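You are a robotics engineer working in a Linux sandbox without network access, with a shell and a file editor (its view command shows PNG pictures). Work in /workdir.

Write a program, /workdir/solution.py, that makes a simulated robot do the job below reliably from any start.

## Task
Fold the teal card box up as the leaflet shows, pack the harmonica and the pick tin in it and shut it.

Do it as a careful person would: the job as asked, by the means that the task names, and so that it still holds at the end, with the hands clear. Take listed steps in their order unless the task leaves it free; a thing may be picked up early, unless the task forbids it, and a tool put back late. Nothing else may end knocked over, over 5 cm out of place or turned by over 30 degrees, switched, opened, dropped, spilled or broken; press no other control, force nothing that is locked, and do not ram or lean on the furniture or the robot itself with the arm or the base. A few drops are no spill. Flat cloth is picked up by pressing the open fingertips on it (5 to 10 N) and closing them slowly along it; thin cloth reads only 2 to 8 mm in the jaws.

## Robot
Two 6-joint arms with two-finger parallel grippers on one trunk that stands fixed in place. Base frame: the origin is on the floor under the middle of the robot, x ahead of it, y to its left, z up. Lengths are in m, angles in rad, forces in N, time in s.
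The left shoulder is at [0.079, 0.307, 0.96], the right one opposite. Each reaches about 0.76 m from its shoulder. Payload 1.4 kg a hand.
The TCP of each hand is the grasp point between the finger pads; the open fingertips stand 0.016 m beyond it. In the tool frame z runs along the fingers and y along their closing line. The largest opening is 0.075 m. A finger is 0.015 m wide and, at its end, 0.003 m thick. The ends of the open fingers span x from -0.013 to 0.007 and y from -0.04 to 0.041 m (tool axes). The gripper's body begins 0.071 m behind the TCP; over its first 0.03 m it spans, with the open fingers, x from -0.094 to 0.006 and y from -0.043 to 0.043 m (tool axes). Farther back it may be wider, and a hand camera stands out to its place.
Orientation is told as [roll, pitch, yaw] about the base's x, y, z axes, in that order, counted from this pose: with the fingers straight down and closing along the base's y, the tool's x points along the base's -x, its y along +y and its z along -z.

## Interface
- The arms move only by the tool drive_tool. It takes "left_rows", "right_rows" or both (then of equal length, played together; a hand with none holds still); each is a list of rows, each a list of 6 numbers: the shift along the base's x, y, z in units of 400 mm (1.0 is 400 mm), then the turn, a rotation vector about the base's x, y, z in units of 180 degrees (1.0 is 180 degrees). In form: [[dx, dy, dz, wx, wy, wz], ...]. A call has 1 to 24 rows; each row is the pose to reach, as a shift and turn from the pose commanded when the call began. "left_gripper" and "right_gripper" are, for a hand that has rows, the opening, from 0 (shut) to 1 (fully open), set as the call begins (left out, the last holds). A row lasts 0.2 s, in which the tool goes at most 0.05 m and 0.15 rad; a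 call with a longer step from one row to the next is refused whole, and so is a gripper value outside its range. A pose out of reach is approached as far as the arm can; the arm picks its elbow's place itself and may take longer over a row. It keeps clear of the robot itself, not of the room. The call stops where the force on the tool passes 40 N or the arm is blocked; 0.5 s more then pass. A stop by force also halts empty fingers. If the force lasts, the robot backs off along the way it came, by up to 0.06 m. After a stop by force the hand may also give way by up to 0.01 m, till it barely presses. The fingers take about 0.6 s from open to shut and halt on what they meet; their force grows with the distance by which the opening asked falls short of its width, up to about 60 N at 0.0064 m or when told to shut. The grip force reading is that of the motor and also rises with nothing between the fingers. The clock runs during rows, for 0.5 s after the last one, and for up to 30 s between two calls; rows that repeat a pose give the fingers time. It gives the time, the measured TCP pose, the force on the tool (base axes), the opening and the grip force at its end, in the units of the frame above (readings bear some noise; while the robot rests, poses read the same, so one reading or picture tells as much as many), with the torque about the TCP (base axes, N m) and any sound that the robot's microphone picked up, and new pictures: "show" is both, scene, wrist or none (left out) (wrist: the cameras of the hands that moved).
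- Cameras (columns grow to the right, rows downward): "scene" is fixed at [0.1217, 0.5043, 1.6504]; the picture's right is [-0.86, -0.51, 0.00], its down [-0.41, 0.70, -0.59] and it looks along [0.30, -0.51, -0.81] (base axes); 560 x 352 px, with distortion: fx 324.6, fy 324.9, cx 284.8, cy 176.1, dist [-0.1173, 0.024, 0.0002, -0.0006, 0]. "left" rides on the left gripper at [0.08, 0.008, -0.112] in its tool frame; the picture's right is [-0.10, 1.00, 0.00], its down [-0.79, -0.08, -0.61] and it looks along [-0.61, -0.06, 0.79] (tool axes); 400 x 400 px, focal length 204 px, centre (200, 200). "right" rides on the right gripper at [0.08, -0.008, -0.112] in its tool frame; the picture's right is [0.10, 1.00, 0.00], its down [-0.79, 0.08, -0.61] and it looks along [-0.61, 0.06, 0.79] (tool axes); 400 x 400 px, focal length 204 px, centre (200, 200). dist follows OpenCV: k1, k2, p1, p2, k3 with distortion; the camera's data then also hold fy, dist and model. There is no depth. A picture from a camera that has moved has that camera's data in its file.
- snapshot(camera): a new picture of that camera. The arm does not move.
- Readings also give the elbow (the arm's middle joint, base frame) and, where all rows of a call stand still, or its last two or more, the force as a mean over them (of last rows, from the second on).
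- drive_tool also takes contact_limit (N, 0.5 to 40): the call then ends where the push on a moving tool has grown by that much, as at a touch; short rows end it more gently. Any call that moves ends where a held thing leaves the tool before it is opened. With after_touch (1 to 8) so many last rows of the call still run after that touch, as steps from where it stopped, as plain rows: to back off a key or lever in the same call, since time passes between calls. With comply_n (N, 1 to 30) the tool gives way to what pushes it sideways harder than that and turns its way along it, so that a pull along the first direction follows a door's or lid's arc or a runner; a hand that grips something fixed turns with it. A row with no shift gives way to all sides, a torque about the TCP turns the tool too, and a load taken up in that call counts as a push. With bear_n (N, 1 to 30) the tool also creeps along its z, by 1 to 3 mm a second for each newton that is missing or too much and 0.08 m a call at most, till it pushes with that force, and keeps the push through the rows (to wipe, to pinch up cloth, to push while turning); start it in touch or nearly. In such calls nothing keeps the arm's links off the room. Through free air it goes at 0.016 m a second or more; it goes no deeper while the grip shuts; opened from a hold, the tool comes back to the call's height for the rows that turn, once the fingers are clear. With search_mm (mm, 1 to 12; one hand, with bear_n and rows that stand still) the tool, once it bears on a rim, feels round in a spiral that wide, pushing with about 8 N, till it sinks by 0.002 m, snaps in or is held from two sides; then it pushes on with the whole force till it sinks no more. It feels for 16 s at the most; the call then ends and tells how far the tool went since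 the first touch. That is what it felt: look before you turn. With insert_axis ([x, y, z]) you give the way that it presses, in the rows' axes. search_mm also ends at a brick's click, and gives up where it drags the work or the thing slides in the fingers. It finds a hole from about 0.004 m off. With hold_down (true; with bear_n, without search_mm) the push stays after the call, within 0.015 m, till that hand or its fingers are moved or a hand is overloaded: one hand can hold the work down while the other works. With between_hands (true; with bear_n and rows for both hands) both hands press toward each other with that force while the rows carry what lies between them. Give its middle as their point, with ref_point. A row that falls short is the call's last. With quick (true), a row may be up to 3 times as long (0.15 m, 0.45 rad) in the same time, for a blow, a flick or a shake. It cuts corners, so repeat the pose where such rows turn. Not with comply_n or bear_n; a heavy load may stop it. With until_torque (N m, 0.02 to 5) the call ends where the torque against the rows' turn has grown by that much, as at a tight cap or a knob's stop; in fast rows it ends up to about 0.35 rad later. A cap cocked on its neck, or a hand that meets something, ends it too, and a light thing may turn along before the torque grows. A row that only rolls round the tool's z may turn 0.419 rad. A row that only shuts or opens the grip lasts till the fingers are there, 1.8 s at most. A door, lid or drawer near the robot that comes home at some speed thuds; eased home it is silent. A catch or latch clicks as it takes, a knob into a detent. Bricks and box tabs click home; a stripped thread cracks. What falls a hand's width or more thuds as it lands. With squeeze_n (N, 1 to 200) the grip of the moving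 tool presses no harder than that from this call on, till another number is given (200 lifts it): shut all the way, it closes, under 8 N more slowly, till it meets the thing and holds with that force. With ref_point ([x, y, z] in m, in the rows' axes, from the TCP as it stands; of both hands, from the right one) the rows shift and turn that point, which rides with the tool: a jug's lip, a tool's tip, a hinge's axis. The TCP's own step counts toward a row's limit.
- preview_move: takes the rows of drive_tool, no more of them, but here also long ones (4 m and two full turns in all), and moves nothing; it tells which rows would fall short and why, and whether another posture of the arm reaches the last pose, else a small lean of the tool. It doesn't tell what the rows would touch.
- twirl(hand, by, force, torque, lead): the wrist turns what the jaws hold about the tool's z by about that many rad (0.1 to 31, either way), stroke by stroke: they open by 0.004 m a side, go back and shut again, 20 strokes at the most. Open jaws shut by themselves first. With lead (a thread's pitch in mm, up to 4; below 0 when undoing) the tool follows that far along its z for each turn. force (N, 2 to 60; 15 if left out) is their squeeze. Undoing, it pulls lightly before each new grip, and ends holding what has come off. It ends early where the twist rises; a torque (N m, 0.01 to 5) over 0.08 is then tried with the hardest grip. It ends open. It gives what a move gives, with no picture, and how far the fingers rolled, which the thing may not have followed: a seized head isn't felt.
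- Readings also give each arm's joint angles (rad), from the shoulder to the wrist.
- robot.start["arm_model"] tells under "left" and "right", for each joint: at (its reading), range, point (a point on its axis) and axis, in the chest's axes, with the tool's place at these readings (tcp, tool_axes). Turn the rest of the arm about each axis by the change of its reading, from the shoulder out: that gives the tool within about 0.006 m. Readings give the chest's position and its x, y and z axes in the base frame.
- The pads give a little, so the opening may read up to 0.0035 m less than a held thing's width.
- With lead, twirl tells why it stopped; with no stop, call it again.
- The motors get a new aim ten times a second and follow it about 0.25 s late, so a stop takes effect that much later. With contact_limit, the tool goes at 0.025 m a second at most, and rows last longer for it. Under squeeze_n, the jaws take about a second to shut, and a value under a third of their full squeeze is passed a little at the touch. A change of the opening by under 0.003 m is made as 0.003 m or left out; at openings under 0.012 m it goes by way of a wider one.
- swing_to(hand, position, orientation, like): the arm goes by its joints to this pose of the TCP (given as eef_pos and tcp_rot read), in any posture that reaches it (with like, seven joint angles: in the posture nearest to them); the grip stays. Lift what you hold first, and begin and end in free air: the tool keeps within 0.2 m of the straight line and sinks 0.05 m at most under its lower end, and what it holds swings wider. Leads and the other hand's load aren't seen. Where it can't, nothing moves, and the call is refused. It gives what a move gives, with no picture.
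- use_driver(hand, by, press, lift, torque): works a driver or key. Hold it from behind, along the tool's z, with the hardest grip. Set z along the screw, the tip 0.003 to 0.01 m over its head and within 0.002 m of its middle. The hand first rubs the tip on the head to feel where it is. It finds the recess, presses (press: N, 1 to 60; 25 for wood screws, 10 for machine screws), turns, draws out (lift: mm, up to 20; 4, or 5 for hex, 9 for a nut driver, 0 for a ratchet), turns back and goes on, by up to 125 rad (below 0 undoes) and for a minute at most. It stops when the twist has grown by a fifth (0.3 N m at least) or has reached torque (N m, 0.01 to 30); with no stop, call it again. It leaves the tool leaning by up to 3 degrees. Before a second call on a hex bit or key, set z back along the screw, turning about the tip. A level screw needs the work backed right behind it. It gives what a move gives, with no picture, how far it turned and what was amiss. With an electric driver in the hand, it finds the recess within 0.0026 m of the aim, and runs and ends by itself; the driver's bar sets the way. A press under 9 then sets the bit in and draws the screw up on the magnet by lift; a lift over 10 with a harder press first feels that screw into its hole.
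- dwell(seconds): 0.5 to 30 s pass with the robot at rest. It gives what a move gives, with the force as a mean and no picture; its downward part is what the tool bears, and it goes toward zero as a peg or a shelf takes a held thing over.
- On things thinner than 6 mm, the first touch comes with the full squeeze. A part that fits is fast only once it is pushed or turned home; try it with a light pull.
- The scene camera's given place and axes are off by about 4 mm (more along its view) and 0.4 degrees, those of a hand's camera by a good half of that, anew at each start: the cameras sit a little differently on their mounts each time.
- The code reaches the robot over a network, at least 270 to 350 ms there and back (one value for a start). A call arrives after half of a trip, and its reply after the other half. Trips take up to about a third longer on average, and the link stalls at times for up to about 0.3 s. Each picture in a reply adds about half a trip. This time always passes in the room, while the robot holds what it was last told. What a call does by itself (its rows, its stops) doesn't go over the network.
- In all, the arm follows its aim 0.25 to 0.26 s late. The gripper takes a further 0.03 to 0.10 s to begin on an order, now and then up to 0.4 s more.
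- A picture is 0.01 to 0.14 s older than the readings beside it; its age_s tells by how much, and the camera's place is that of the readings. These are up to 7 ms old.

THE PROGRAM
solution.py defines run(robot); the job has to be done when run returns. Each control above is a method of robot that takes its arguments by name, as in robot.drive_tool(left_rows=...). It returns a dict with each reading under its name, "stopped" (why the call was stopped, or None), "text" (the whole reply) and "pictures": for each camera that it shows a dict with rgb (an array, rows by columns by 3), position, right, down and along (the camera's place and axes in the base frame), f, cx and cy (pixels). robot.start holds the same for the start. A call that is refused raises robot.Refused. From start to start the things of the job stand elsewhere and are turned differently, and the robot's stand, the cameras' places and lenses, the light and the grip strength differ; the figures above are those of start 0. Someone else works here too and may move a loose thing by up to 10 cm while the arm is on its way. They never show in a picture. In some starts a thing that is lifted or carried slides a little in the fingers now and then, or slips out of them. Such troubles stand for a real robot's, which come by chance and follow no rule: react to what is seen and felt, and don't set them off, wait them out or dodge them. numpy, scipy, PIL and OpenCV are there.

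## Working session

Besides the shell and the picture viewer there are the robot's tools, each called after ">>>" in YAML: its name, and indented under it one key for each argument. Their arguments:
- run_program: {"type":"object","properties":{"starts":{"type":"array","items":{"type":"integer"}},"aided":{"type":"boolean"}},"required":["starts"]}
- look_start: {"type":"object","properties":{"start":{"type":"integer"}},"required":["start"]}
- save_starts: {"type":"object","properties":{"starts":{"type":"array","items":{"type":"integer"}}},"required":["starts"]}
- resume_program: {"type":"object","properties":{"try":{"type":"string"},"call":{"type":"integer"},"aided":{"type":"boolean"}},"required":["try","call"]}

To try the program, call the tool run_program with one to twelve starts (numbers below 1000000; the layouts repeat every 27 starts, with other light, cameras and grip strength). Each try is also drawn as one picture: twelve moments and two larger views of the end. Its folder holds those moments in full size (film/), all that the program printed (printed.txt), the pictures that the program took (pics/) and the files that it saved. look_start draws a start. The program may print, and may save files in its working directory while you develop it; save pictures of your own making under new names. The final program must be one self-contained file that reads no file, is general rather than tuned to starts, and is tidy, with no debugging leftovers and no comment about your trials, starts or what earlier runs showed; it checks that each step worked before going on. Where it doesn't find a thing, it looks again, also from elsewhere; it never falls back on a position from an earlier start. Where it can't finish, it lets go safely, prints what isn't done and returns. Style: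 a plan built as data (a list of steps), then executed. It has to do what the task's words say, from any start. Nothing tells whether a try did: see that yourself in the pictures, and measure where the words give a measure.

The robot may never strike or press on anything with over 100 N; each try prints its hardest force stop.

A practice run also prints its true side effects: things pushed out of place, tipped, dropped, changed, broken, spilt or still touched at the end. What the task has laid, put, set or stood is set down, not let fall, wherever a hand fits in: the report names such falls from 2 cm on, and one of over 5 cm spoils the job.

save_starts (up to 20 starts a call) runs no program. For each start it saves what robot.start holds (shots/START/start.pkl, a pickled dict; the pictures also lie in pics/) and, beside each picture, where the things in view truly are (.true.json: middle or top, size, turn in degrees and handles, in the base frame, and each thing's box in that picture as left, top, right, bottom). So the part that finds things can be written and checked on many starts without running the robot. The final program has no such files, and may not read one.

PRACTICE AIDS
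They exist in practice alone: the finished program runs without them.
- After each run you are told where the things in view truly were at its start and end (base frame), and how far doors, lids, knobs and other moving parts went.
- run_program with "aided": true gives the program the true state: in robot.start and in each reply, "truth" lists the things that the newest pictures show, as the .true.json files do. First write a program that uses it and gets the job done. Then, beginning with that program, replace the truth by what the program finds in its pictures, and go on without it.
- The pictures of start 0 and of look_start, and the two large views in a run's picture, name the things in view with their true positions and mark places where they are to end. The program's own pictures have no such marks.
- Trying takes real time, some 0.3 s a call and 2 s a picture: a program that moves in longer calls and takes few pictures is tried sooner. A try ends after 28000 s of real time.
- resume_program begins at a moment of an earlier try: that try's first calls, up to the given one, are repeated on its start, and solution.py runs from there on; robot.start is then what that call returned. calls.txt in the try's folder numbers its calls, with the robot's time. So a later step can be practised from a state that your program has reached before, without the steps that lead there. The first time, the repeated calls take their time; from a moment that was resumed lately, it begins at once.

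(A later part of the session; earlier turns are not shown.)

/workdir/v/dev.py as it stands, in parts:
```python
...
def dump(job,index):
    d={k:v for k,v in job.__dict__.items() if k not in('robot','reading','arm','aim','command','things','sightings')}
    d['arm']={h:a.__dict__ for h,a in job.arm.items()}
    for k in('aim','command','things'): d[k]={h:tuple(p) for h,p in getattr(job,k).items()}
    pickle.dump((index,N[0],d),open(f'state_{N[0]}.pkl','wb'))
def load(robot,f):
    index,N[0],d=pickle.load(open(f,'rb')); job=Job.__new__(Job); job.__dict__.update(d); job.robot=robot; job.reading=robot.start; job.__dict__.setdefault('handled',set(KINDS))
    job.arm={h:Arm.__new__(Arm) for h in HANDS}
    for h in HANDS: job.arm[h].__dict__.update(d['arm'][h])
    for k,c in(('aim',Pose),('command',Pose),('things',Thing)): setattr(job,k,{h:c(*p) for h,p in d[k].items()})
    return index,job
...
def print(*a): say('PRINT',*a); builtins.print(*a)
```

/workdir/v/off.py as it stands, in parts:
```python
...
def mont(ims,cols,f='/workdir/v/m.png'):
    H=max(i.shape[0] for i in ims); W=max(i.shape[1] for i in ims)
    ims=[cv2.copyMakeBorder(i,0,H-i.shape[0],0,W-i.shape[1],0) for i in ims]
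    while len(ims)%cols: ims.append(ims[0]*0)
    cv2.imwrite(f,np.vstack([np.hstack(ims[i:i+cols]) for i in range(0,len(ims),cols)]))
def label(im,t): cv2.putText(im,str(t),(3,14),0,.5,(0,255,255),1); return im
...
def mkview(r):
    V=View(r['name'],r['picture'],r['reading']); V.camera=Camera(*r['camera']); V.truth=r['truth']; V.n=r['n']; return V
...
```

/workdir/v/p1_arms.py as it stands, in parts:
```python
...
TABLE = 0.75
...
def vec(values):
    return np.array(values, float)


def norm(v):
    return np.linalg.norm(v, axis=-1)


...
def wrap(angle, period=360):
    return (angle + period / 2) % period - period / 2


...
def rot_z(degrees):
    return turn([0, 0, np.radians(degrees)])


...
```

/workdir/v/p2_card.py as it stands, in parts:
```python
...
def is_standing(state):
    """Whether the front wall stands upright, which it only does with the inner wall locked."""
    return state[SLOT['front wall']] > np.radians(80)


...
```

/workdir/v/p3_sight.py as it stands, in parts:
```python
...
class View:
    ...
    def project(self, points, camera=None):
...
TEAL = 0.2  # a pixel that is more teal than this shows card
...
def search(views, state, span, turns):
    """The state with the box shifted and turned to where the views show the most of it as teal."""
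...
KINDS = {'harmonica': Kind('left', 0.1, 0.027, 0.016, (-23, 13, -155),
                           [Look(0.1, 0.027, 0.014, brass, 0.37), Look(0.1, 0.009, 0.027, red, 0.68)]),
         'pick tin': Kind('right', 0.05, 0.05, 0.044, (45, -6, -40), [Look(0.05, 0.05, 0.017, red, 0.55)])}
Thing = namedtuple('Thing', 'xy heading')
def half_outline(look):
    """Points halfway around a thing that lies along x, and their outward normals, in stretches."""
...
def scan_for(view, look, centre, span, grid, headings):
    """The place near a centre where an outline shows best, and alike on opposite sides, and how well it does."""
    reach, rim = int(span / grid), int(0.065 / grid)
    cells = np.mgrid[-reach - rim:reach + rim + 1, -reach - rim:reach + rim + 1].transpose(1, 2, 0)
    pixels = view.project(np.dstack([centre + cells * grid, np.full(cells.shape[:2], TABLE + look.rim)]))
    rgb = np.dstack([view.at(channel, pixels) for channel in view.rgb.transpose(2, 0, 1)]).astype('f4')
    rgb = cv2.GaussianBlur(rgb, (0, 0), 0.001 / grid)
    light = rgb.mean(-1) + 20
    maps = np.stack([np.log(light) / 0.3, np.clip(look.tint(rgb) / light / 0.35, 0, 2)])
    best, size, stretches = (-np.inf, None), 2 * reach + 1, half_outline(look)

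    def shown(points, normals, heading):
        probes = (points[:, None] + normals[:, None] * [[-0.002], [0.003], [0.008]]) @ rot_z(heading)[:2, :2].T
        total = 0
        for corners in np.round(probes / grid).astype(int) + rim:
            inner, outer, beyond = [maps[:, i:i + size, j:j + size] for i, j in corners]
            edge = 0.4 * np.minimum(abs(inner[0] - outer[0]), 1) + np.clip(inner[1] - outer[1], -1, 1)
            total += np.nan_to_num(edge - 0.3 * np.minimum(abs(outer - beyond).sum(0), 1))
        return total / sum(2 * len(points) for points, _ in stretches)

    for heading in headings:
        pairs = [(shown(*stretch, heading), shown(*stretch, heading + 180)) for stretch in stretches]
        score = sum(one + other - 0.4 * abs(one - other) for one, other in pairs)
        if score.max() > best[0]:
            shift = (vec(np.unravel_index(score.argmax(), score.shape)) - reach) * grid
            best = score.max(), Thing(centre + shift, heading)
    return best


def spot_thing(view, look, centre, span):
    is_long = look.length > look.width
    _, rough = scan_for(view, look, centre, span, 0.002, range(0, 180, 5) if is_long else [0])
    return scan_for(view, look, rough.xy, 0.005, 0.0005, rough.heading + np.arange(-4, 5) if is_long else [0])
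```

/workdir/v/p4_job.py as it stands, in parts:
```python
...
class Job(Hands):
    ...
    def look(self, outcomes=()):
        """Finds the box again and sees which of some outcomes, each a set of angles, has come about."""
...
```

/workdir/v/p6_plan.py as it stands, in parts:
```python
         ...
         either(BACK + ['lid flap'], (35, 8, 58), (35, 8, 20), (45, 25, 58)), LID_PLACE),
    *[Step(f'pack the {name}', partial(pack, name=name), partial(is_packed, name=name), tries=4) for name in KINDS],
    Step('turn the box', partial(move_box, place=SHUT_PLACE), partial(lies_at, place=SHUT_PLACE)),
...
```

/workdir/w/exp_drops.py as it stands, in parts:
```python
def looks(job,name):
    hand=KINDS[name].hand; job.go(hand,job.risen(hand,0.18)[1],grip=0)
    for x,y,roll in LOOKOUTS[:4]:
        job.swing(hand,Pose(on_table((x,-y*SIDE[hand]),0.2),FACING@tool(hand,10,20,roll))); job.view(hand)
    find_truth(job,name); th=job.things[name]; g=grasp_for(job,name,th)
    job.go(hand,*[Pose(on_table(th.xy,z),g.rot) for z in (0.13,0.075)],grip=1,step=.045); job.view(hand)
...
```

```bash
cd /workdir; sed -n 310,610p v/p5_steps.py
```

```text
        press_tabs_home(job)
    job.go('right', job.aim['right']._replace(force=NO_FORCE))
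    job.grip({'right': 1})
    job.go('right', *job.risen('right', 0.09))


def start_back_wall(job):
    """Folds the back wall up, and presses down the inner wall, which the tilt can lift a little."""
    tilt_box(job, 'back wall', (25, 20, 53), (7, 16, 26, 36, 46, 56, 66), 45, LID_PLACE)
    for way in (((75, 0), (56, 0), (49, 0)), ((48, 15),), ((48, 0), (75, 0))):
        job.move({hand: [job.at(SIDE[hand] * 56, -53, z, tool(hand, 25, 90), (0, 0, -force)) for z, force in way]
                  for hand in HANDS}, dict.fromkeys(HANDS, 0), step=0.02, hold=1)


BACK = ['back wall', 'lid']


# ---------------------------------------------------------------- the lid

def behind(slope, radius, above=0):
    """Y and Z of a point on, or above, the back wall and lid as they lie open at a slope."""
    c, s = cos_sin(slope)
    return 56.7 + radius * c - above * s, radius * s + above * c


def fold_wing(job, hand):
    """One hand presses the lid on the table while the other sweeps its wing flat."""
    side, other, slope = SIDE[hand], OTHER[hand], job.angle('back wall')
    wing, y = hand + ' lid wing', 168

    def on_lid(angle, above=0, force=0):
        lid_y, lid_z = behind(angle, 85)
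        return job.at(side * 5, lid_y, lid_z + 1 + above, tool(other, 27, 55), (0, 0, -force))

    def at(x, y, z, lean, force=NO_FORCE):
        return job.at(side * x, y, z, tool(hand, lean, 78), force)

    def arc(angle, radius, lean, force=0):
        c, s = cos_sin(angle)
        return at(82 + radius * c, y, radius * s + 2, lean, (-side * force * s, 0, force * c))

    job.go(hand, at(170, y, 100, 45), at(150, y, 45, 45), at(106, y, 5, 45), grip=0, step=0.04)
    job.go(other, on_lid(slope, 80), on_lid(slope, 5), grip=0)
    job.move({other: [on_lid(slope / 2, 0, 2), on_lid(0, 0, 5), on_lid(0, 0, 17)],
              hand: [at(100, y, 6, 45), at(100, y, 8, 45, (-side * 2, 0, 0.5))]}, step=0.02)
    job.go(hand, arc(35, 28, 45, 3.5), arc(65, 26, 42, 4), arc(95, 24, 37, 4.5),
           at(66, y, 23, 35, (-side * 5, 0, -1.5)), step=0.02, hold=1)
    job.steer({hand: unit(job.aim[hand].force)})
    job.go(hand, arc(152, 28, 35, 8), arc(176, 29, 35, 12), step=0.02, hold=2)
    job.go(hand, *[arc(angle, 33, 35) for angle in (165, 140, 110, 80)], at(110, y, 60, 35), at(135, y - 20, 120, 35))
    job.go(other, on_lid(0), on_lid(slope / 2), on_lid(slope, 5), on_lid(slope, 90))


def take_front_wall(job, hand, x, lean):
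    rot = tool(hand, lean, 90, 90)
    job.go(hand, job.at(SIDE[hand] * x, -53.2, 95, rot), job.at(SIDE[hand] * x, -53.2, 26, rot), grip=0.45)
    job.grip({hand: 0}, hold=4)


def leave_front_wall(job, hand):
    job.go(hand, job.aim[hand]._replace(force=NO_FORCE))
    job.grip({hand: 0.45})
    job.go(hand, *job.risen(hand, 0.095))


def fold_flap(job):
    """Raises the lid by its flap, and turns the flap down between the fingers."""
    rot = tool('left', 35, 90, 90)
    slope = job.angle('back wall') + 0.75 * job.angle('lid')

    def hook(angle, force, below=22, beyond=0, opening=0.8):
        y, z = behind(angle, 188)
        return job.at(-30, y + beyond, z - below, rot_x(np.interp(angle, (45, 80), (10, 0))) @ rot,
                      (0, -force, 0), fingertip(opening))

    def bent(angle, fold, depth=16):
        c, s = cos_sin(fold)
        return job.at(-30, *behind(angle, 150 + depth * c, depth * s), rot_x(angle - 90 + fold) @ rot)

    job.go('left', job.at(-150, 60, 170, tool('left', 35, 85, 45)), step=0.045)
    take_front_wall(job, 'right', 50, 44)
    job.go('right', job.aim['right']._replace(force=vec([0, 0, -3])))
    job.go('left', hook(slope, 0, -45, 16), hook(slope, 0, 22, 16), grip=0.8)
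    job.go('left', *map(hook, np.linspace(slope + 2, 86, 5), (3.5, 2.5, 1.5, 1, 1)), step=0.02)
    for opening in (0.55, 0.3, 0):
        job.go('left', hook(86, 1, opening=opening), grip=opening)
    is_held = job.width('left') > THICKNESS / 2
    if is_held:
        job.go('left', *[bent(np.interp(fold, (0, 80), (86, 55)), fold) for fold in np.linspace(0, 115, 6)], hold=6)
        job.go('left', bent(48, 90), bent(48, 60))
        job.grip({'left': 0.3})
        job.go('left', bent(48, 60, 70))
    job.go('left', job.at(-120, 70, 190, tool('left', 25, 85, 70)))
    leave_front_wall(job, 'right')
    return None if is_held else either(BACK, (35, 8))


def move_box(job, place):
    """Takes the box by its front wall and sets it down at a place."""
    job.step_aside('right')
    take_front_wall(job, 'left', 20, 22)
    start, held = job.box[:3].copy(), job.aim['left']
    way = []
    for share, lift in ((0, 0.003), (0.33, 0.003), (0.67, 0.003), (1, 0.003), (1, 0)):
        change = turn([0, 0, wrap(place[2] - start[2], 2 * np.pi) * share])
        centre = on_table(start + (place - start) * share, lift)
        way.append(Pose(centre + change @ (held.point - on_table(start)), change @ held.rot))
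    job.go('left', *way, step=0.02, carrying=True)
    job.box[:3] = place
    leave_front_wall(job, 'left')
    job.go('left', *job.risen('left', 0.15))


def shut_lid(job):
    """The left hand brings the lid over and down while the right one tucks its flap in.

    One left finger lies on the lid; the other backs the back wall against the push on the flap.
    """
    x, finger, right_rot = 50, fingertip(-1.08), rot_x(49) @ tool('right', roll=-90)
    wall, lid, errors = job.angle('back wall'), job.angle('lid'), dict.fromkeys(HANDS, 0)

    def right_at(x, y, z, force=NO_FORCE):
        return job.at(*vec([x, y, z]) - errors['right'], right_rot, force)

    def on_lid(wall, lid, force=0, gap=0, radius=72):
        c, s = cos_sin(wall + lid)
        point = vec(behind(wall, 46.9)) + vec([c, s]) * radius + vec([s, -c]) * (1 + gap)
        lean = np.interp(wall + lid, (40, 60, 120), (44, 50, 50))
        return job.at(*np.r_[x, point] - errors['left'], rot_x(-lean) @ tool('left', 5, 90, 90),
                      (0, -force * s, force * c), finger)

    def astride(lid, push, press, gap=0):
        lean = 90 - lid + np.degrees(np.arcsin((12 * cos_sin(lid)[1] + 0.5) / 78))
        return job.at(*vec([x, 57.5 + gap, 35]) - errors['left'], rot_x(-lean) @ tool('left', 5, 90, 90),
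                      (0, -push, -press), fingertip(1))

    def on_flap(lid, fold, force=0, gap=0, radius=29):
        (c, s), (flap_c, flap_s) = cos_sin(lid), cos_sin(lid + fold - 90)
        crease = vec([56.7 - 103.2 * s, 47.3 + 103.2 * c])
        along, outward = -vec([flap_c, flap_s]), vec([-flap_s, flap_c])
        return right_at(x, *crease + along * radius + outward * (2 + gap), (0, *-force * outward))

    def tuck(lid, fold, radius, push, press):
        flap = on_flap(lid, fold, max(2.5, norm(job.aim['right'].force)), radius=radius)
        job.move({'left': [astride(lid, push, press)], 'right': [flap]}, step=0.015, hold=1)
        job.steer({'right': unit(flap.force)}, most=5, beyond=0.003)

    behind_lid = on_lid(wall, lid, gap=22, radius=120)
    job.move({'left': [behind_lid._replace(point=on_table(behind_lid.point, 0.18))],
              'right': [right_at(86.5, -40, 120)]}, {'left': 1, 'right': 0}, hold=1)
    errors['right'] = job.sight_error('right')
    errors['left'] = errors['right'] * [1, 1, 0]
    job.go('right', right_at(86.5, -14, 60), right_at(86.5, -14, 48), right_at(86.5, -14, 48, (1, 0, -14)))
    job.go('left', behind_lid, on_lid(wall, lid, gap=14))
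    job.go('left', *[on_lid(angle, lid, 1.5) for angle in np.linspace(wall + 5, 90, 4)], step=0.02)
    over = [on_lid(90, angle, 4, radius=radius) for angle, radius in ((15, 72), (30, 68), (42, 64)) if angle > lid]
    job.go('left', *over, astride(47, 2, 2, gap=4), astride(48, 5, 2), step=0.012, hold=2)
    _, y, z = job.tip('left', fingertip(1))
    if abs(57.5 - y) > 20 or z > 48:
        raise Hitch('the finger has not come to rest on the back wall')
    errors['left'][1] = 57.5 - y
    job.go('left', astride(48, 0.5, 1.5))
    job.go('right', right_at(86.5, -14, 48), right_at(88, -26, 58), right_at(100, -85, 85), right_at(x, -85, 120),
           on_flap(48, 59, gap=12))
    job.move({'left': [astride(50, 0.5, 1)], 'right': [on_flap(50, 70, 2.5)]}, step=0.015)
    for stage in ((53, 88, 29, 1.5, 1), (57, 108, 29, 2.7, 1), (64, 110, 29, 2.7, 1.5), (75, 106, 22, 2.7, 2.5)):
        tuck(*stage)
    job.move({'left': [astride(78, 0, 3)], 'right': [right_at(x, -75, 66)]}, step=0.015)
    job.move({'left': [astride(88, 0, 4)], 'right': [right_at(70, -70, 76), right_at(84, -36, 72)]}, step=0.015)
    job.move({'left': [astride(88, 0, 0)], 'right': [right_at(84, -36, 48), right_at(84, -36, 48, (0, 0, -13))]},
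             step=0.012, hold=2)
    job.go('right', right_at(84, -36, 48), right_at(84, -60, 70), right_at(84, -90, 80))
    job.go('left', *[astride(angle, 0, 0, gap) for angle, gap in ((84, 4), (66, 6), (48, 10))],
           on_lid(70, 40, gap=20), step=0.02)
    job.move({hand: job.risen(hand, 0.17) for hand in HANDS})


# ---------------------------------------------------------------- the harmonica and the pick tin

Grasp = namedtuple('Grasp', 'rot heading lean opening')


def footprint(name, thing):
    """Points along a thing's middle line; it covers half its width around them."""
    kind = KINDS[name]
    return thing.xy + np.outer(np.linspace(-0.5, 0.5, 5) * (kind.length - kind.width), cos_sin(thing.heading))


def clearance(job, name, thing):
    """How far a thing lies from the blank's whole course and from where the hands will work."""
    places = [job.box[:3]]
    for _ in range(5):
        places += [next_place(places[-1], share) for share in (0.25, 0.5, 0.75, 1)]
    points = footprint(name, thing)
    course = np.concatenate([(EDGE[::4] @ turn([0, 0, place[2]]).T)[:, :2] + place[:2] for place in places])
    return min(norm(course - points[:, None]).min(), abs(points[:, 1]).min() - 0.19) - KINDS[name].width / 2


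def obstacles(job, name):
    """Points over which a finger cannot come down: the box's raised panels and the other thing."""
    card = placed(panel_frames(job.box), EDGE, EDGE_OWNER)
    ring = vec(cos_sin(np.arange(0, 360, 20))).T
    others = [point + ring * KINDS[other].width / 2
              for other, thing in job.things.items() if other != name for point in footprint(other, thing)]
    return np.concatenate([card[card[:, 2] > TABLE + 0.008, :2], *others])


def grasp_for(job, name, thing):
    """The best way to take a thing across its width: upright, and with room for the fingers."""
    kind, options, around = KINDS[name], [], obstacles(job, name)
    toward = to_shoulder(kind.hand, thing.xy)
    is_round = kind.length == kind.width
    for heading in heading_of(toward) + np.arange(-75, 76, 15) if is_round else thing.heading + vec([0, 180]):
        fingers = thing.xy + np.outer((1, -1), cos_sin(heading + 90)) * (kind.width / 2 + 0.008)
        room = min(norm(around - fingers[:, None]).min(), 0.025)
        for lean in range(0, 50, 5):
            rot = leaning(toward, lean) @ level_tool(heading)
            joints, miss = job.arm[kind.hand].solve(Pose(on_table(thing.xy, 0.004), rot))
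            cost = miss * 2e4 + lean + 100 * abs(rot[2, 1]) + 3 * abs(joints[5]) - 2000 * room
            options.append((cost, Grasp(rot, heading, lean, min(kind.width + 0.008 + 0.8 * room, MAX_OPENING))))
            if miss < 1e-4:
                break
    return min(options, key=lambda option: option[0])[1]


def take(job, name):
    """Grasps a thing, looking at it once more from close by."""
    kind = KINDS[name]
    hand = kind.hand
    job.step_aside(OTHER[hand])
    for _ in range(4):
        thing = job.things[name]
        grasp = grasp_for(job, name, thing)
        job.go(hand, *[Pose(on_table(thing.xy, z), grasp.rot) for z in (0.13, 0.075)], grip=1, step=0.045)
        job.find(name, near=thing)
        seen = job.things[name]
        if norm(seen.xy - thing.xy) < 0.02 and abs(wrap(seen.heading - thing.heading, 180)) < 15:
            break
    thing = job.things[name]
    grasp = grasp_for(job, name, thing)
    lowest = 0.004 + abs(grasp.rot[2, 1]) * grasp.opening / 2
    job.go(hand, *[Pose(on_table(thing.xy, z), grasp.rot) for z in (0.06, 0.04, 0.025, 0.012, lowest)],
           grip=grasp.opening / MAX_OPENING, step=0.02)
    if job.true_pose(hand).point[2] > TABLE + lowest + 0.009:
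        raise Hitch('the fingers did not get down beside the ' + name)
    job.grip({hand: 0}, hold=4)
    job.handled.add(name)
    if not kind.least_width < job.width(hand) < kind.width + 0.004:
        raise Hitch('the fingers missed the ' + name)
    return grasp


def carry(job, name, goal, lift):
    """Takes a thing over to a place and sets it down there, or else puts it back."""
    kind = KINDS[name]
    hand, grasp, thing = kind.hand, take(job, name), job.things[name]
    held, width, along = job.true_pose(hand), job.width(hand), vec([*cos_sin(grasp.heading), 0])
    foot = on_table(held.point + along * (along @ (on_table(thing.xy) - held.point)))
    spot, level = TIP + (foot - held.point) @ held.rot, turn(along * np.arcsin(held.rot[2, 1])) @ grasp.rot
    easy = heading_of(to_shoulder(hand, (thing.xy + goal.xy) / 2))
    swivel = wrap(goal.heading - easy) - wrap(grasp.heading - easy)

    def on_way(share, height, force=0):
        return Pose(on_table(foot[:2] + (goal.xy - foot[:2]) * share, height), rot_z(swivel * share) @ level,
                    vec([0, 0, -force]), spot)

    def set_down(start, end):
        job.go(hand, *[on_way(share, lift) for share in (start, 0.5, end)], carrying=True)
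        if job.width(hand) < kind.least_width:
            raise Hitch(f'the {name} slipped out')
        job.go(hand, on_way(end, 0.009), on_way(end, 0, 1.5), step=0.012, carrying=True)
        return job.true_pose(hand, spot).point[2] < TABLE + 0.012

    job.things[name] = goal if set_down(0, 1) or not set_down(1, 0) else thing
    job.grip({hand: (width + 0.009) / MAX_OPENING})
    job.go(hand, *job.risen(hand, 0.09))
    job.find(name, near=job.things[name])


def set_aside(job, name):
    """Lays a thing beside the work place, out of the blank's way."""
    y, thing = -SIDE[KINDS[name].hand], job.whereabouts(name)
    spots = [Thing(vec([x, y * far]), 180) for x in (0.4, 0.44) for far in (0.25, 0.28, 0.31, 0.34)]
    spot = max(spots, key=lambda s: min(clearance(job, name, s), 0.05) - 0.05 * norm(s.xy - thing.xy))
    carry(job, name, spot, 0.015)


def pack(job, name):
    if grasp_for(job, name, job.whereabouts(name)).lean > 15:
        set_aside(job, name)
    x, y, heading = KINDS[name].in_box
    carry(job, name, Thing(on_blank(job.box, vec([x, y, 0]) / 1000)[:2], heading + np.degrees(job.box[2])), 0.064)


def is_packed(job, name):
    if name not in job.things:
        return False
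    x, y, _ = vec([job.in_box(on_table(point)) for point in footprint(name, job.things[name])]).T
    half = KINDS[name].width * 500
    return abs(x).max() + half < 80 and y.min() - half > -44 and y.max() + half < 56
```

```bash
cd /workdir; cat > v/h3.py <<'EOF'
exec(open('/workdir/v/off.py').read())
M=pickle.load(open('/workdir/v/spotmaps.pkl','rb')); look=KINDS['harmonica'].looks[0]; grid=.002; span=.12
reach,rim=int(span/grid),int(.065/grid); size=2*reach+1
def feats(rgb):
    rgb=cv2.GaussianBlur(rgb,(0,0),.001/grid); light=rgb.mean(-1)+20
    teal=(rgb[...,1:].mean(-1)-rgb[...,0])/light
    maps=np.stack([np.log(light)/.3,np.clip(look.tint(rgb)/light/.35,0,2)])
    card=np.nan_to_num(np.clip((teal-TEAL)/.15,0,1))
    stretches=half_outline(look); out=[]
    core=vec([(x*look.length,y*look.width) for x in np.linspace(-.42,.42,7) for y in (-.25,.25)])
    for heading in range(0,180,5):
        F=[]
        for points,normals in stretches:
            for h in (heading,heading+180):
                probes=(points[:,None]+normals[:,None]*[[-.002],[.003],[.008]])@rot_z(h)[:2,:2].T
                a=b=c=0
                for corners in np.round(probes/grid).astype(int)+rim:
                    inner,outer,beyond=[maps[:,i:i+size,j:j+size] for i,j in corners]
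                    ok=np.isfinite(inner[0]+outer[0]+beyond[0])
                    a=a+np.where(ok,np.minimum(abs(inner[0]-outer[0]),1),0); b=b+np.where(ok,np.clip(inner[1]-outer[1],-1,1),0); c=c+np.where(ok,np.minimum(abs(outer-beyond).sum(0),1),0)
                F+= [a/len(points),b/len(points),c/len(points)]
        F.append(np.mean([card[i:i+size,j:j+size] for i,j in np.round(core@rot_z(heading)[:2,:2].T/grid).astype(int)+rim],0))
        out.append(F)
    return np.array(out,'f2')
t=time.time(); keep=[]
for tag,ref,rgb,box in M:
    F=feats(rgb)  # 36,13,size,size
    H=np.arange(0,180,5); dh=abs(wrap(H-ref[1],180))[:,None,None]
    ii,jj=np.mgrid[:size,:size]; d=np.hypot(ii-reach,jj-reach)*grid
    F=F.astype('f4'); 
    base=(.4*F[:,0:12:3]+F[:,1:12:3]-.3*F[:,2:12:3]).sum(1)/4
    true=(dh<8)&(d<.014); false=(dh>15)|(d>.03)
    Fm=F.transpose(0,2,3,1)
    t_=Fm[true]; f_=Fm[false]; bf=base[false]
    keep.append((tag,t_[np.argsort(-base[true])[:200]],f_[np.argsort(-bf)[:6000]]))
pickle.dump(keep,open('/workdir/v/spotfeat.pkl','wb')); print(time.time()-t)
EOF
python3 v/h3.py
cat > v/h4.py <<'EOF'
import pickle,numpy as np,itertools
K=pickle.load(open('/workdir/v/spotfeat.pkl','rb'))
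def score(F,ws=10/16,sym=.4,tealw=0,lw=.4,bw=.3,syme=None):
    s=[lw*F[:,3*k]+F[:,3*k+1]-bw*F[:,3*k+2] for k in range(4)]
    syme=sym if syme is None else syme
    return ws*(s[0]+s[1]-sym*abs(s[0]-s[1]))/2+(1-ws)*(s[2]+s[3]-syme*abs(s[2]-s[3]))/2-tealw*F[:,12]
def ev(**k):
    T=np.array([score(t,**k).max() for _,t,f in K]); Fa=np.array([score(f,**k).max() for _,t,f in K]); return T,Fa
def rep(**k):
    T,Fa=ev(**k); print(k,'true',np.round(np.sort(T)[:5],2),'med',round(np.median(T),2),'false',np.round(np.sort(Fa)[-5:],2),'margin',np.round(np.sort(T-Fa)[:4],2)); return T,Fa
T,Fa=rep()
for k in np.argsort(T-Fa)[:6]: print(K[k][0],T[k],Fa[k])
for ws in (.625,.5,.4):
  for sym in (.4,.7):
    for tw in (0,.4,.8): rep(ws=ws,sym=sym,tealw=tw)
EOF
python3 v/h4.py
```

```text
70.44546699523926
{} true [0.05 0.17 0.17 0.26 0.34] med 0.54 false [0.39 0.4  0.41 0.41 0.51] margin [-0.34 -0.09 -0.07 -0.01]
99_69#44 0.17393367 0.50915134
99_37#238 0.051638257 0.14543298
86_33#38 0.16850784 0.24206606
102_116#262 0.40105027 0.40774888
102_116#277 0.42139772 0.398911
86_39#38 0.25735408 0.22628021
{'ws': 0.625, 'sym': 0.4, 'tealw': 0} true [0.05 0.17 0.17 0.26 0.34] med 0.54 false [0.39 0.4  0.41 0.41 0.51] margin [-0.34 -0.09 -0.07 -0.01]
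{'ws': 0.625, 'sym': 0.4, 'tealw': 0.4} true [0.05 0.17 0.17 0.26 0.34] med 0.54 false [0.3  0.31 0.32 0.33 0.51] margin [-0.34 -0.09 -0.07  0.03]
{'ws': 0.625, 'sym': 0.4, 'tealw': 0.8} true [0.05 0.17 0.17 0.26 0.34] med 0.54 false [0.29 0.29 0.3  0.31 0.51] margin [-0.34 -0.09 -0.07  0.03]
{'ws': 0.625, 'sym': 0.7, 'tealw': 0} true [0.03 0.07 0.16 0.24 0.28] med 0.52 false [0.35 0.37 0.37 0.39 0.47] margin [-0.31 -0.13 -0.1  -0.03]
{'ws': 0.625, 'sym': 0.7, 'tealw': 0.4} true [0.03 0.07 0.16 0.24 0.28] med 0.52 false [0.28 0.28 0.31 0.32 0.47] margin [-0.31 -0.13 -0.1   0.06]
{'ws': 0.625, 'sym': 0.7, 'tealw': 0.8} true [0.03 0.07 0.16 0.24 0.28] med 0.52 false [0.28 0.28 0.28 0.3  0.47] margin [-0.31 -0.13 -0.1   0.06]
{'ws': 0.5, 'sym': 0.4, 'tealw': 0} true [0.06 0.14 0.19 0.31 0.34] med 0.62 false [0.45 0.46 0.46 0.49 0.56] margin [-0.42 -0.08 -0.05 -0.02]
{'ws': 0.5, 'sym': 0.4, 'tealw': 0.4} true [0.06 0.14 0.19 0.31 0.34] med 0.62 false [0.34 0.35 0.36 0.36 0.56] margin [-0.42 -0.08 -0.05  0.06]
{'ws': 0.5, 'sym': 0.4, 'tealw': 0.8} true [0.06 0.14 0.19 0.31 0.34] med 0.62 false [0.34 0.35 0.36 0.36 0.56] margin [-0.42 -0.08 -0.05  0.06]
{'ws': 0.5, 'sym': 0.7, 'tealw': 0} true [0.03 0.09 0.13 0.29 0.29] med 0.59 false [0.44 0.45 0.45 0.47 0.53] margin [-0.4  -0.1  -0.1  -0.03]
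{'ws': 0.5, 'sym': 0.7, 'tealw': 0.4} true [0.03 0.09 0.13 0.29 0.29] med 0.59 false [0.33 0.33 0.33 0.36 0.53] margin [-0.4  -0.1  -0.1   0.07]
{'ws': 0.5, 'sym': 0.7, 'tealw': 0.8} true [0.03 0.09 0.13 0.29 0.29] med 0.59 false [0.33 0.33 0.33 0.36 0.53] margin [-0.4  -0.1  -0.1   0.07]
{'ws': 0.4, 'sym': 0.4, 'tealw': 0} true [0.07 0.12 0.21 0.35 0.35] med 0.69 false [0.52 0.53 0.53 0.56 0.61] margin [-0.49 -0.08 -0.03 -0.03]
{'ws': 0.4, 'sym': 0.4, 'tealw': 0.4} true [0.07 0.12 0.21 0.35 0.35] med 0.69 false [0.4  0.4  0.4  0.43 0.61] margin [-0.49 -0.08 -0.03  0.08]
{'ws': 0.4, 'sym': 0.4, 'tealw': 0.8} true [0.07 0.12 0.21 0.35 0.35] med 0.69 false [0.4  0.4  0.4  0.43 0.61] margin [-0.49 -0.08 -0.03  0.08]
{'ws': 0.4, 'sym': 0.7, 'tealw': 0} true [0.04 0.1  0.11 0.3  0.3 ] med 0.67 false [0.5  0.51 0.52 0.54 0.57] margin [-0.46 -0.11 -0.1  -0.04]
{'ws': 0.4, 'sym': 0.7, 'tealw': 0.4} true [0.04 0.1  0.11 0.3  0.3 ] med 0.67 false [0.38 0.38 0.39 0.42 0.57] margin [-0.46 -0.11 -0.1   0.07]
{'ws': 0.4, 'sym': 0.7, 'tealw': 0.8} true [0.04 0.1  0.11 0.3  0.3 ] med 0.67 false [0.38 0.38 0.39 0.42 0.57] margin [-0.46 -0.11 -0.1   0.07]
```

```bash
cd /workdir; cat > v/h5.py <<'EOF'
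exec(open('/workdir/v/off.py').read())
M=pickle.load(open('/workdir/v/spotmaps.pkl','rb'))
ims=[label(cv2.resize(np.nan_to_num(m[2][...,::-1]).astype('u1'),None,fx=2,fy=2),m[0]) for m in M if m[0] in ('99_69#44','99_37#238','86_33#38','86_39#38','102_116#262','102_116#277')]
mont(ims,3)
EOF
python3 v/h5.py; grep -A3 -B3 'SPOT #44 ' runs/099*start69/log.txt | cut -c1-200; grep -A3 -B1 'SPOT #238 ' runs/099*start37/log.txt | cut -c1-200
```

```text
  !! {'left reach': '3@0/1 [ 0.5   0.87  0.72  1.09  1.24 -0.7 ]'}
#42 85s l -67,74,176 aim -65,75,180 f 0,0,0 w0.0 | 
#43 87s swing l 407,240,950 
   SPOT #44 harmonica 0.62 at 466,286 6 true 505,283,760 7.0 tilt 0
== [44] find the pick tin (real 162s)
#45 91s l -430,30,178 aim -433,30,180 f 0,0,0 w0.0 | 
#46 92s r 189,-243,179 aim 189,-246,180 f 0,0,0 w0.0 | 
#237 535s l -279,95,79 aim -281,95,75 f 0,0,0 w74.6 | 
   SPOT #238 harmonica 0.14 at 563,402 74 true 443,390,760 -129.0 tilt 0
   SPOT #238 harmonica/edge 0.56 at 558,384 84 true 443,390,760 -129.0 tilt 0
#239 538s r 342,-35,180 aim 343,-35,180 f 0,0,0 w0.0 | 
#240 540s l -278,94,176 aim -281,95,180 f 0,0,0 w0.0 | 
#241 541s swing l 412,240,950 
```

View /workdir/v/m.png

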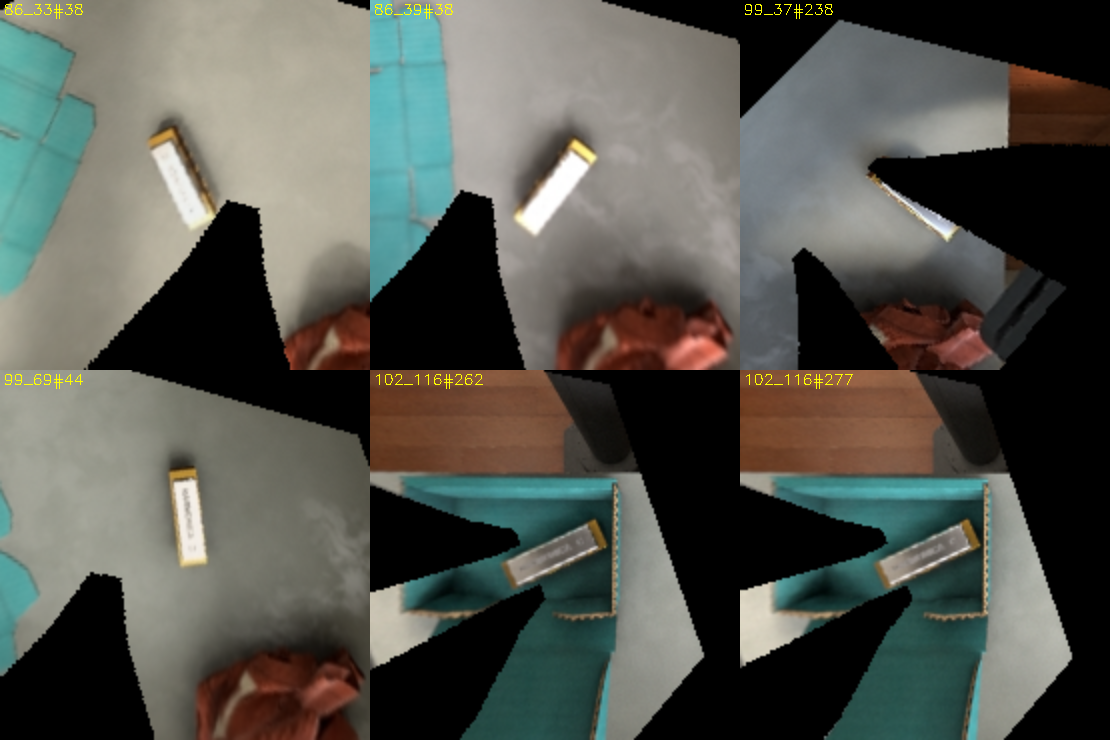

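```bash
cd /workdir; grep -n 'SPOT\|calibrated\|err\|adjusted' runs/099*start69/log.txt | head -20 | cut -c1-200; grep -h 'SPOT.*true' runs/10[0-2]*/log.txt runs/099*/log.txt | awk '{print}' | python3 -c "
import sys,re,numpy as np
E=[]
for l in sys.stdin:
    m=re.search(r'([\d.]+) at (-?\d+),(-?\d+) (-?\d+) true (-?\d+),(-?\d+)',l)
    if m and float(m[1])>.37: E.append(np.hypot(int(m[2])-int(m[5]),int(m[3])-int(m[6])))
print(np.round(np.sort(E)))"
```

```text
21:calibrated 16 of 16 (466,-68,293.9)  [45.8s]
24:   err [-16.5  -3.   -0.1]
29:adjusted (465,-68,294.1)  touch z [np.float64(-1.4), np.float64(-1.0)] errs [3.5 2.  1.3 1.5 1.7 1.8 1.8 1.5 1.3 2.1 1.1 2.4 0.7 1.3 2.3 1.9] [7.6s]
35:   err (-14.6,-2.6,-0.0) [0.7s] share 1.00
41:   SPOT #44 harmonica 0.62 at 466,286 6 true 505,283,760 7.0 tilt 0
46:   SPOT #48 pick tin 1.05 at 484,-264 0 true 502,-263,759 -94.0 tilt 0
54:   err (-16.8,-3.2,-0.6) rbe+4 [0.3s] share 1.00
62:   err (-16.0,-2.9,0.3) rbe+4 [0.4s] share 1.00
83:   err (-16.0,-3.6,-0.5) rbe+4 [0.9s] share 0.95
104:   err (-16.1,-1.5,0.1) iw+3 [1.1s] share 0.95
119:   err (-15.8,-1.7,0.2) iw+3 [1.3s] share 0.94
138:   err (-15.8,-1.8,0.2) ls+10 iw+3 [3.0s] share 0.99
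151:   err (-15.9,-2.4,0.1) lbe+3 iw+4 [0.7s] share 0.96
171:   err (-16.1,-3.1,0.4) lbe+4 iw+4 [1.3s] share 0.96
181:   err (-15.7,-3.0,0.1) lfe+4 lbe+4 [6.2s] share 0.96
195:   err (-15.9,-1.8,0.1) lbe+4 [4.9s] share 0.96
225:   err (-18.3,-3.1,-0.9) lbe+3 [2.6s] share 0.94
238:   err (-17.0,-2.8,-0.4) [0.8s] share 0.97
250:   err (-18.4,-2.4,-0.5) [1.5s] share 0.95
262:   err (-17.4,-0.8,0.3) lbe+3 [1.3s] share 0.96
[  3.   5.   5.   6.   6.   7.   9.   9.   9.   9.  10.  10.  10.  10.
  11.  11.  11.  12.  12.  13.  13.  13.  14.  14.  14.  15.  15.  15.
  16.  16.  18.  19.  21.  39. 115.]
```

```bash
cd /workdir; cp v/p3_sight.py v/bak1/p3_before_teal.py; python3 - <<'EOF'
import re
s=open('/workdir/v/p3_sight.py').read()
old=s[s.index("    light = rgb.mean(-1) + 20\n    maps"):s.index("def spot_thing")]
new='''    light = rgb.mean(-1) + 20
    card = np.clip(((rgb[..., 1:].mean(-1) - rgb[..., 0]) / light - TEAL) / 0.15, 0, 1)
    maps = np.stack([np.log(light) / 0.3, np.clip(look.tint(rgb) / light / 0.35, 0, 2), card])
    best, size, stretches = (-np.inf, None), 2 * reach + 1, half_outline(look)
    middle_line = np.outer(np.linspace(-0.4, 0.4, 5), (look.length, 0))

    def probed(points, heading):
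        """The maps at points of the thing, for all its places."""
        corners = np.round(points @ rot_z(heading)[:2, :2].T / grid).astype(int) + rim
        return [maps[:, i:i + size, j:j + size] for i, j in corners]

    def shown(points, normals, heading):
        total = 0
        for point, normal in zip(points, normals):
            inner, outer, beyond = probed(point + normal * vec([[-0.002], [0.003], [0.008]]), heading)
            contrast = np.minimum(abs(inner[0] - outer[0]) + CW * np.maximum(outer[2] - inner[2], 0), 1)
            clutter = np.minimum(abs(outer - beyond)[:2].sum(0), 1)
            total += np.nan_to_num(0.4 * contrast + np.clip(inner[1] - outer[1], -1, 1) - 0.3 * clutter)
        return total / sum(2 * len(points) for points, _ in stretches)

    for heading in headings:
        pairs = [(shown(*stretch, heading), shown(*stretch, heading + 180)) for stretch in stretches]
        on_card = np.mean([np.nan_to_num(inside[2]) for inside in probed(middle_line, heading)], 0)
        score = sum(one + other - 0.4 * abs(one - other) for one, other in pairs) - 0.8 * on_card
        if score.max() > best[0]:
            shift = (vec(np.unravel_index(score.argmax(), score.shape)) - reach) * grid
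            best = score.max(), Thing(centre + shift, heading)
    return best


'''
open('/workdir/v/p3_sight.py','w').write(s.replace(old,new))
EOF
cat > v/h6.py <<'EOF'
exec(open('/workdir/v/off.py').read())
D=pickle.load(open('/workdir/v/spots.pkl','rb')); CW=float(sys.argv[1]); R=[]
for tag,name,r,ref in D:
    if tag=='99_69#44': ref=(vec([.466,.286]),6)
    view=mkview(r); look=KINDS[name].looks[0]
    sc,th=spot_thing(view,look,ref[0],.12); ok=norm(th.xy-ref[0])<.025
    # hide the thing: the best false match
    pts=np.array([[*(ref[0]+rot_z(ref[1])[:2,:2]@[a*(look.length/2-.004),b*(look.width/2+.004)]),TABLE+z] for a in(-1,1) for b in(-1,1) for z in(0,.02)])
    m=np.zeros(view.hidden.shape,'u1'); cv2.fillConvexPoly(m,cv2.convexHull(view.project(pts).astype(np.int32)),1); view.hidden=np.maximum(view.hidden,cv2.dilate(m,np.ones((9,9),'u1')))
    f,tf=spot_thing(view,look,ref[0],.2)
    inbox=r['box'] is not None and is_standing(r['box']) and norm(r['box'][:2]-ref[0])<.08
    R.append((tag,name,inbox,sc,ok,f,th.xy-ref[0]))
pickle.dump(R,open(f'/workdir/v/h6_{CW}.pkl','wb'))
for name in KINDS:
    for ib in (False,True):
        S=[x for x in R if x[1]==name and x[2]==ib]
        print(CW,name,'inbox' if ib else 'table',len(S),'true',[(x[0],round(float(x[3]),2)) if x[4] else (x[0],'X',round(float(x[3]),2)) for x in sorted(S,key=lambda x:x[3]*x[4])[:5]],'\n    false',[(x[0],round(float(x[5]),2)) for x in sorted(S,key=lambda x:-x[5])[:5]], 'shift',np.round(np.percentile([norm(x[6])*1e3 for x in S],[50,90,100]),1))
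EOF
(timeout 570 python3 v/h6.py 0 > v/h6a.txt 2>&1 &) ; timeout 570 python3 v/h6.py 1; sleep 5; cat v/h6a.txt
```

```text
1.0 harmonica table 124 true [('99_37#238', 'X', 0.17), ('86_33#38', 0.27), ('86_39#38', 0.29), ('86_33#47', 0.36), ('86_33#54', 0.38)] 
    false [('99_69#44', 0.26), ('86_37#38', 0.25), ('98_79#40', 0.24), ('102_122#253', 0.24), ('99_80#44', 0.24)] shift [  0.5   1.  147.4]
1.0 harmonica inbox 43 true [('102_116#262', 0.43), ('102_116#277', 0.45), ('102_116#292', 0.45), ('98_79#268', 0.52), ('86_38#264', 0.54)] 
    false [('98_74#277', 0.25), ('78_24#254', 0.23), ('102_126#256', 0.22), ('98_79#268', 0.22), ('86_30#235', 0.22)] shift [0.5 1.1 4.5]
1.0 pick tin table 105 true [('98_79#44', 0.38), ('86_33#44', 0.73), ('98_79#285', 0.84), ('86_30#42', 0.86), ('102_114#50', 0.89)] 
    false [('98_79#46', 0.39), ('98_76#264', 0.29), ('102_116#48', 0.28), ('99_69#48', 0.27), ('98_69#42', 0.27)] shift [0.5 0.7 1.4]
1.0 pick tin inbox 38 true [('98_74#290', 1.14), ('98_79#294', 1.17), ('86_33#284', 1.21), ('78_24#267', 1.21), ('98_61#263', 1.21)] 
    false [('99_77#275', 0.42), ('102_110#291', 0.41), ('102_112#274', 0.4), ('98_76#271', 0.39), ('98_77#284', 0.37)] shift [0.5 1.  2.1]
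```

```bash
cd /workdir; sleep 20; cat v/h6a.txt; grep -n 'SPOT' runs/098*start79/log.txt | cut -c1-150
```

```text
0.0 harmonica table 124 true [('99_37#238', 'X', 0.17), ('86_33#38', 0.27), ('86_39#38', 0.29), ('86_33#47', 0.36), ('86_33#54', 0.38)] 
    false [('99_69#44', 0.26), ('86_37#38', 0.25), ('98_79#40', 0.24), ('102_122#253', 0.24), ('99_80#44', 0.24)] shift [  0.5   1.  147.4]
0.0 harmonica inbox 43 true [('102_116#262', 0.43), ('102_116#277', 0.45), ('102_116#292', 0.45), ('98_79#268', 0.52), ('86_38#264', 0.54)] 
    false [('98_74#277', 0.25), ('78_24#254', 0.23), ('102_126#256', 0.22), ('86_28#250', 0.21), ('86_33#271', 0.21)] shift [0.5 1.1 2.1]
0.0 pick tin table 105 true [('98_79#44', 0.38), ('86_33#44', 0.73), ('98_79#285', 0.84), ('86_30#42', 0.86), ('102_114#50', 0.89)] 
    false [('98_79#46', 0.39), ('98_76#264', 0.29), ('102_116#48', 0.28), ('99_69#48', 0.27), ('98_69#42', 0.27)] shift [0.5 0.7 1.4]
0.0 pick tin inbox 38 true [('98_74#290', 1.12), ('98_79#294', 1.17), ('86_33#284', 1.19), ('78_24#267', 1.21), ('98_61#263', 1.21)] 
    false [('99_77#275', 0.42), ('102_110#291', 0.41), ('102_112#274', 0.4), ('98_76#271', 0.39), ('98_77#284', 0.37)] shift [0.5 0.7 1. ]
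28:   SPOT #38 harmonica 0.31 at 541,368 133 
30:   SPOT #40 harmonica 0.52 at 549,378 145 
35:   SPOT #44 pick tin 0.38 at 618,-362 0 
37:   SPOT #46 pick tin 0.99 at 554,-181 0 
42:   SPOT #49 pick tin 1.07 at 556,-180 0 
50:   SPOT #56 pick tin 1.08 at 438,-280 0 
255:   SPOT #261 harmonica 0.49 at 547,384 145 
262:   SPOT #268 harmonica 0.52 at 368,15 114 
268:   SPOT #274 pick tin 1.08 at 438,-281 0 
280:   SPOT #285 pick tin 0.84 at 434,-214 0 
282:   SPOT #287 pick tin 1.08 at 433,-213 0 
289:   SPOT #294 pick tin 1.17 at 351,-43 0 
```

```bash
cd /workdir; python3 - <<'EOF'
s=open('/workdir/v/p3_sight.py').read()
s=s.replace('''            contrast = np.minimum(abs(inner[0] - outer[0]) + CW * np.maximum(outer[2] - inner[2], 0), 1)
            clutter = np.minimum(abs(outer - beyond)[:2].sum(0), 1)
            total += np.nan_to_num(0.4 * contrast + np.clip(inner[1] - outer[1], -1, 1) - 0.3 * clutter)
''','''            edge = 0.4 * np.minimum(abs(inner[0] - outer[0]), 1) + np.clip(inner[1] - outer[1], -1, 1)
            total += np.nan_to_num(edge - 0.3 * np.minimum(abs(outer - beyond)[:2].sum(0), 1))
''').replace('brass, 0.37','brass, 0.33').replace('''"""The place near a centre where an outline shows best, and alike on opposite sides, and how well it does."""''','''"""How well, and where near a centre, an outline shows best: alike on opposite sides, with no card within."""''')
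open('/workdir/v/p3_sight.py','w').write(s)
s=open('/workdir/v/p6_plan.py').read()
s=s.replace("partial(is_packed, name=name), tries=4)","partial(is_packed, name=name), tries=6)")
open('/workdir/v/p6_plan.py','w').write(s)
EOF
grep -H 'harmonica/edge' runs/*/log.txt | cut -c1-170; awk 'length>120' v/p[1-6]_*.py
```

```text
runs/097_start35/log.txt:   SPOT #246 harmonica/edge 1.15 at 459,314 129 true 459,307,764 129.0 tilt 90
runs/097_start35/log.txt:   SPOT #248 harmonica/edge 1.11 at 458,313 129 true 459,307,764 129.0 tilt 90
runs/097_start35/log.txt:   SPOT #255 harmonica/edge 0.89 at 375,23 117 true 375,20,767 116.0 tilt 90
runs/099_start37/log.txt:   SPOT #238 harmonica/edge 0.56 at 558,384 84 true 443,390,760 -129.0 tilt 0
```

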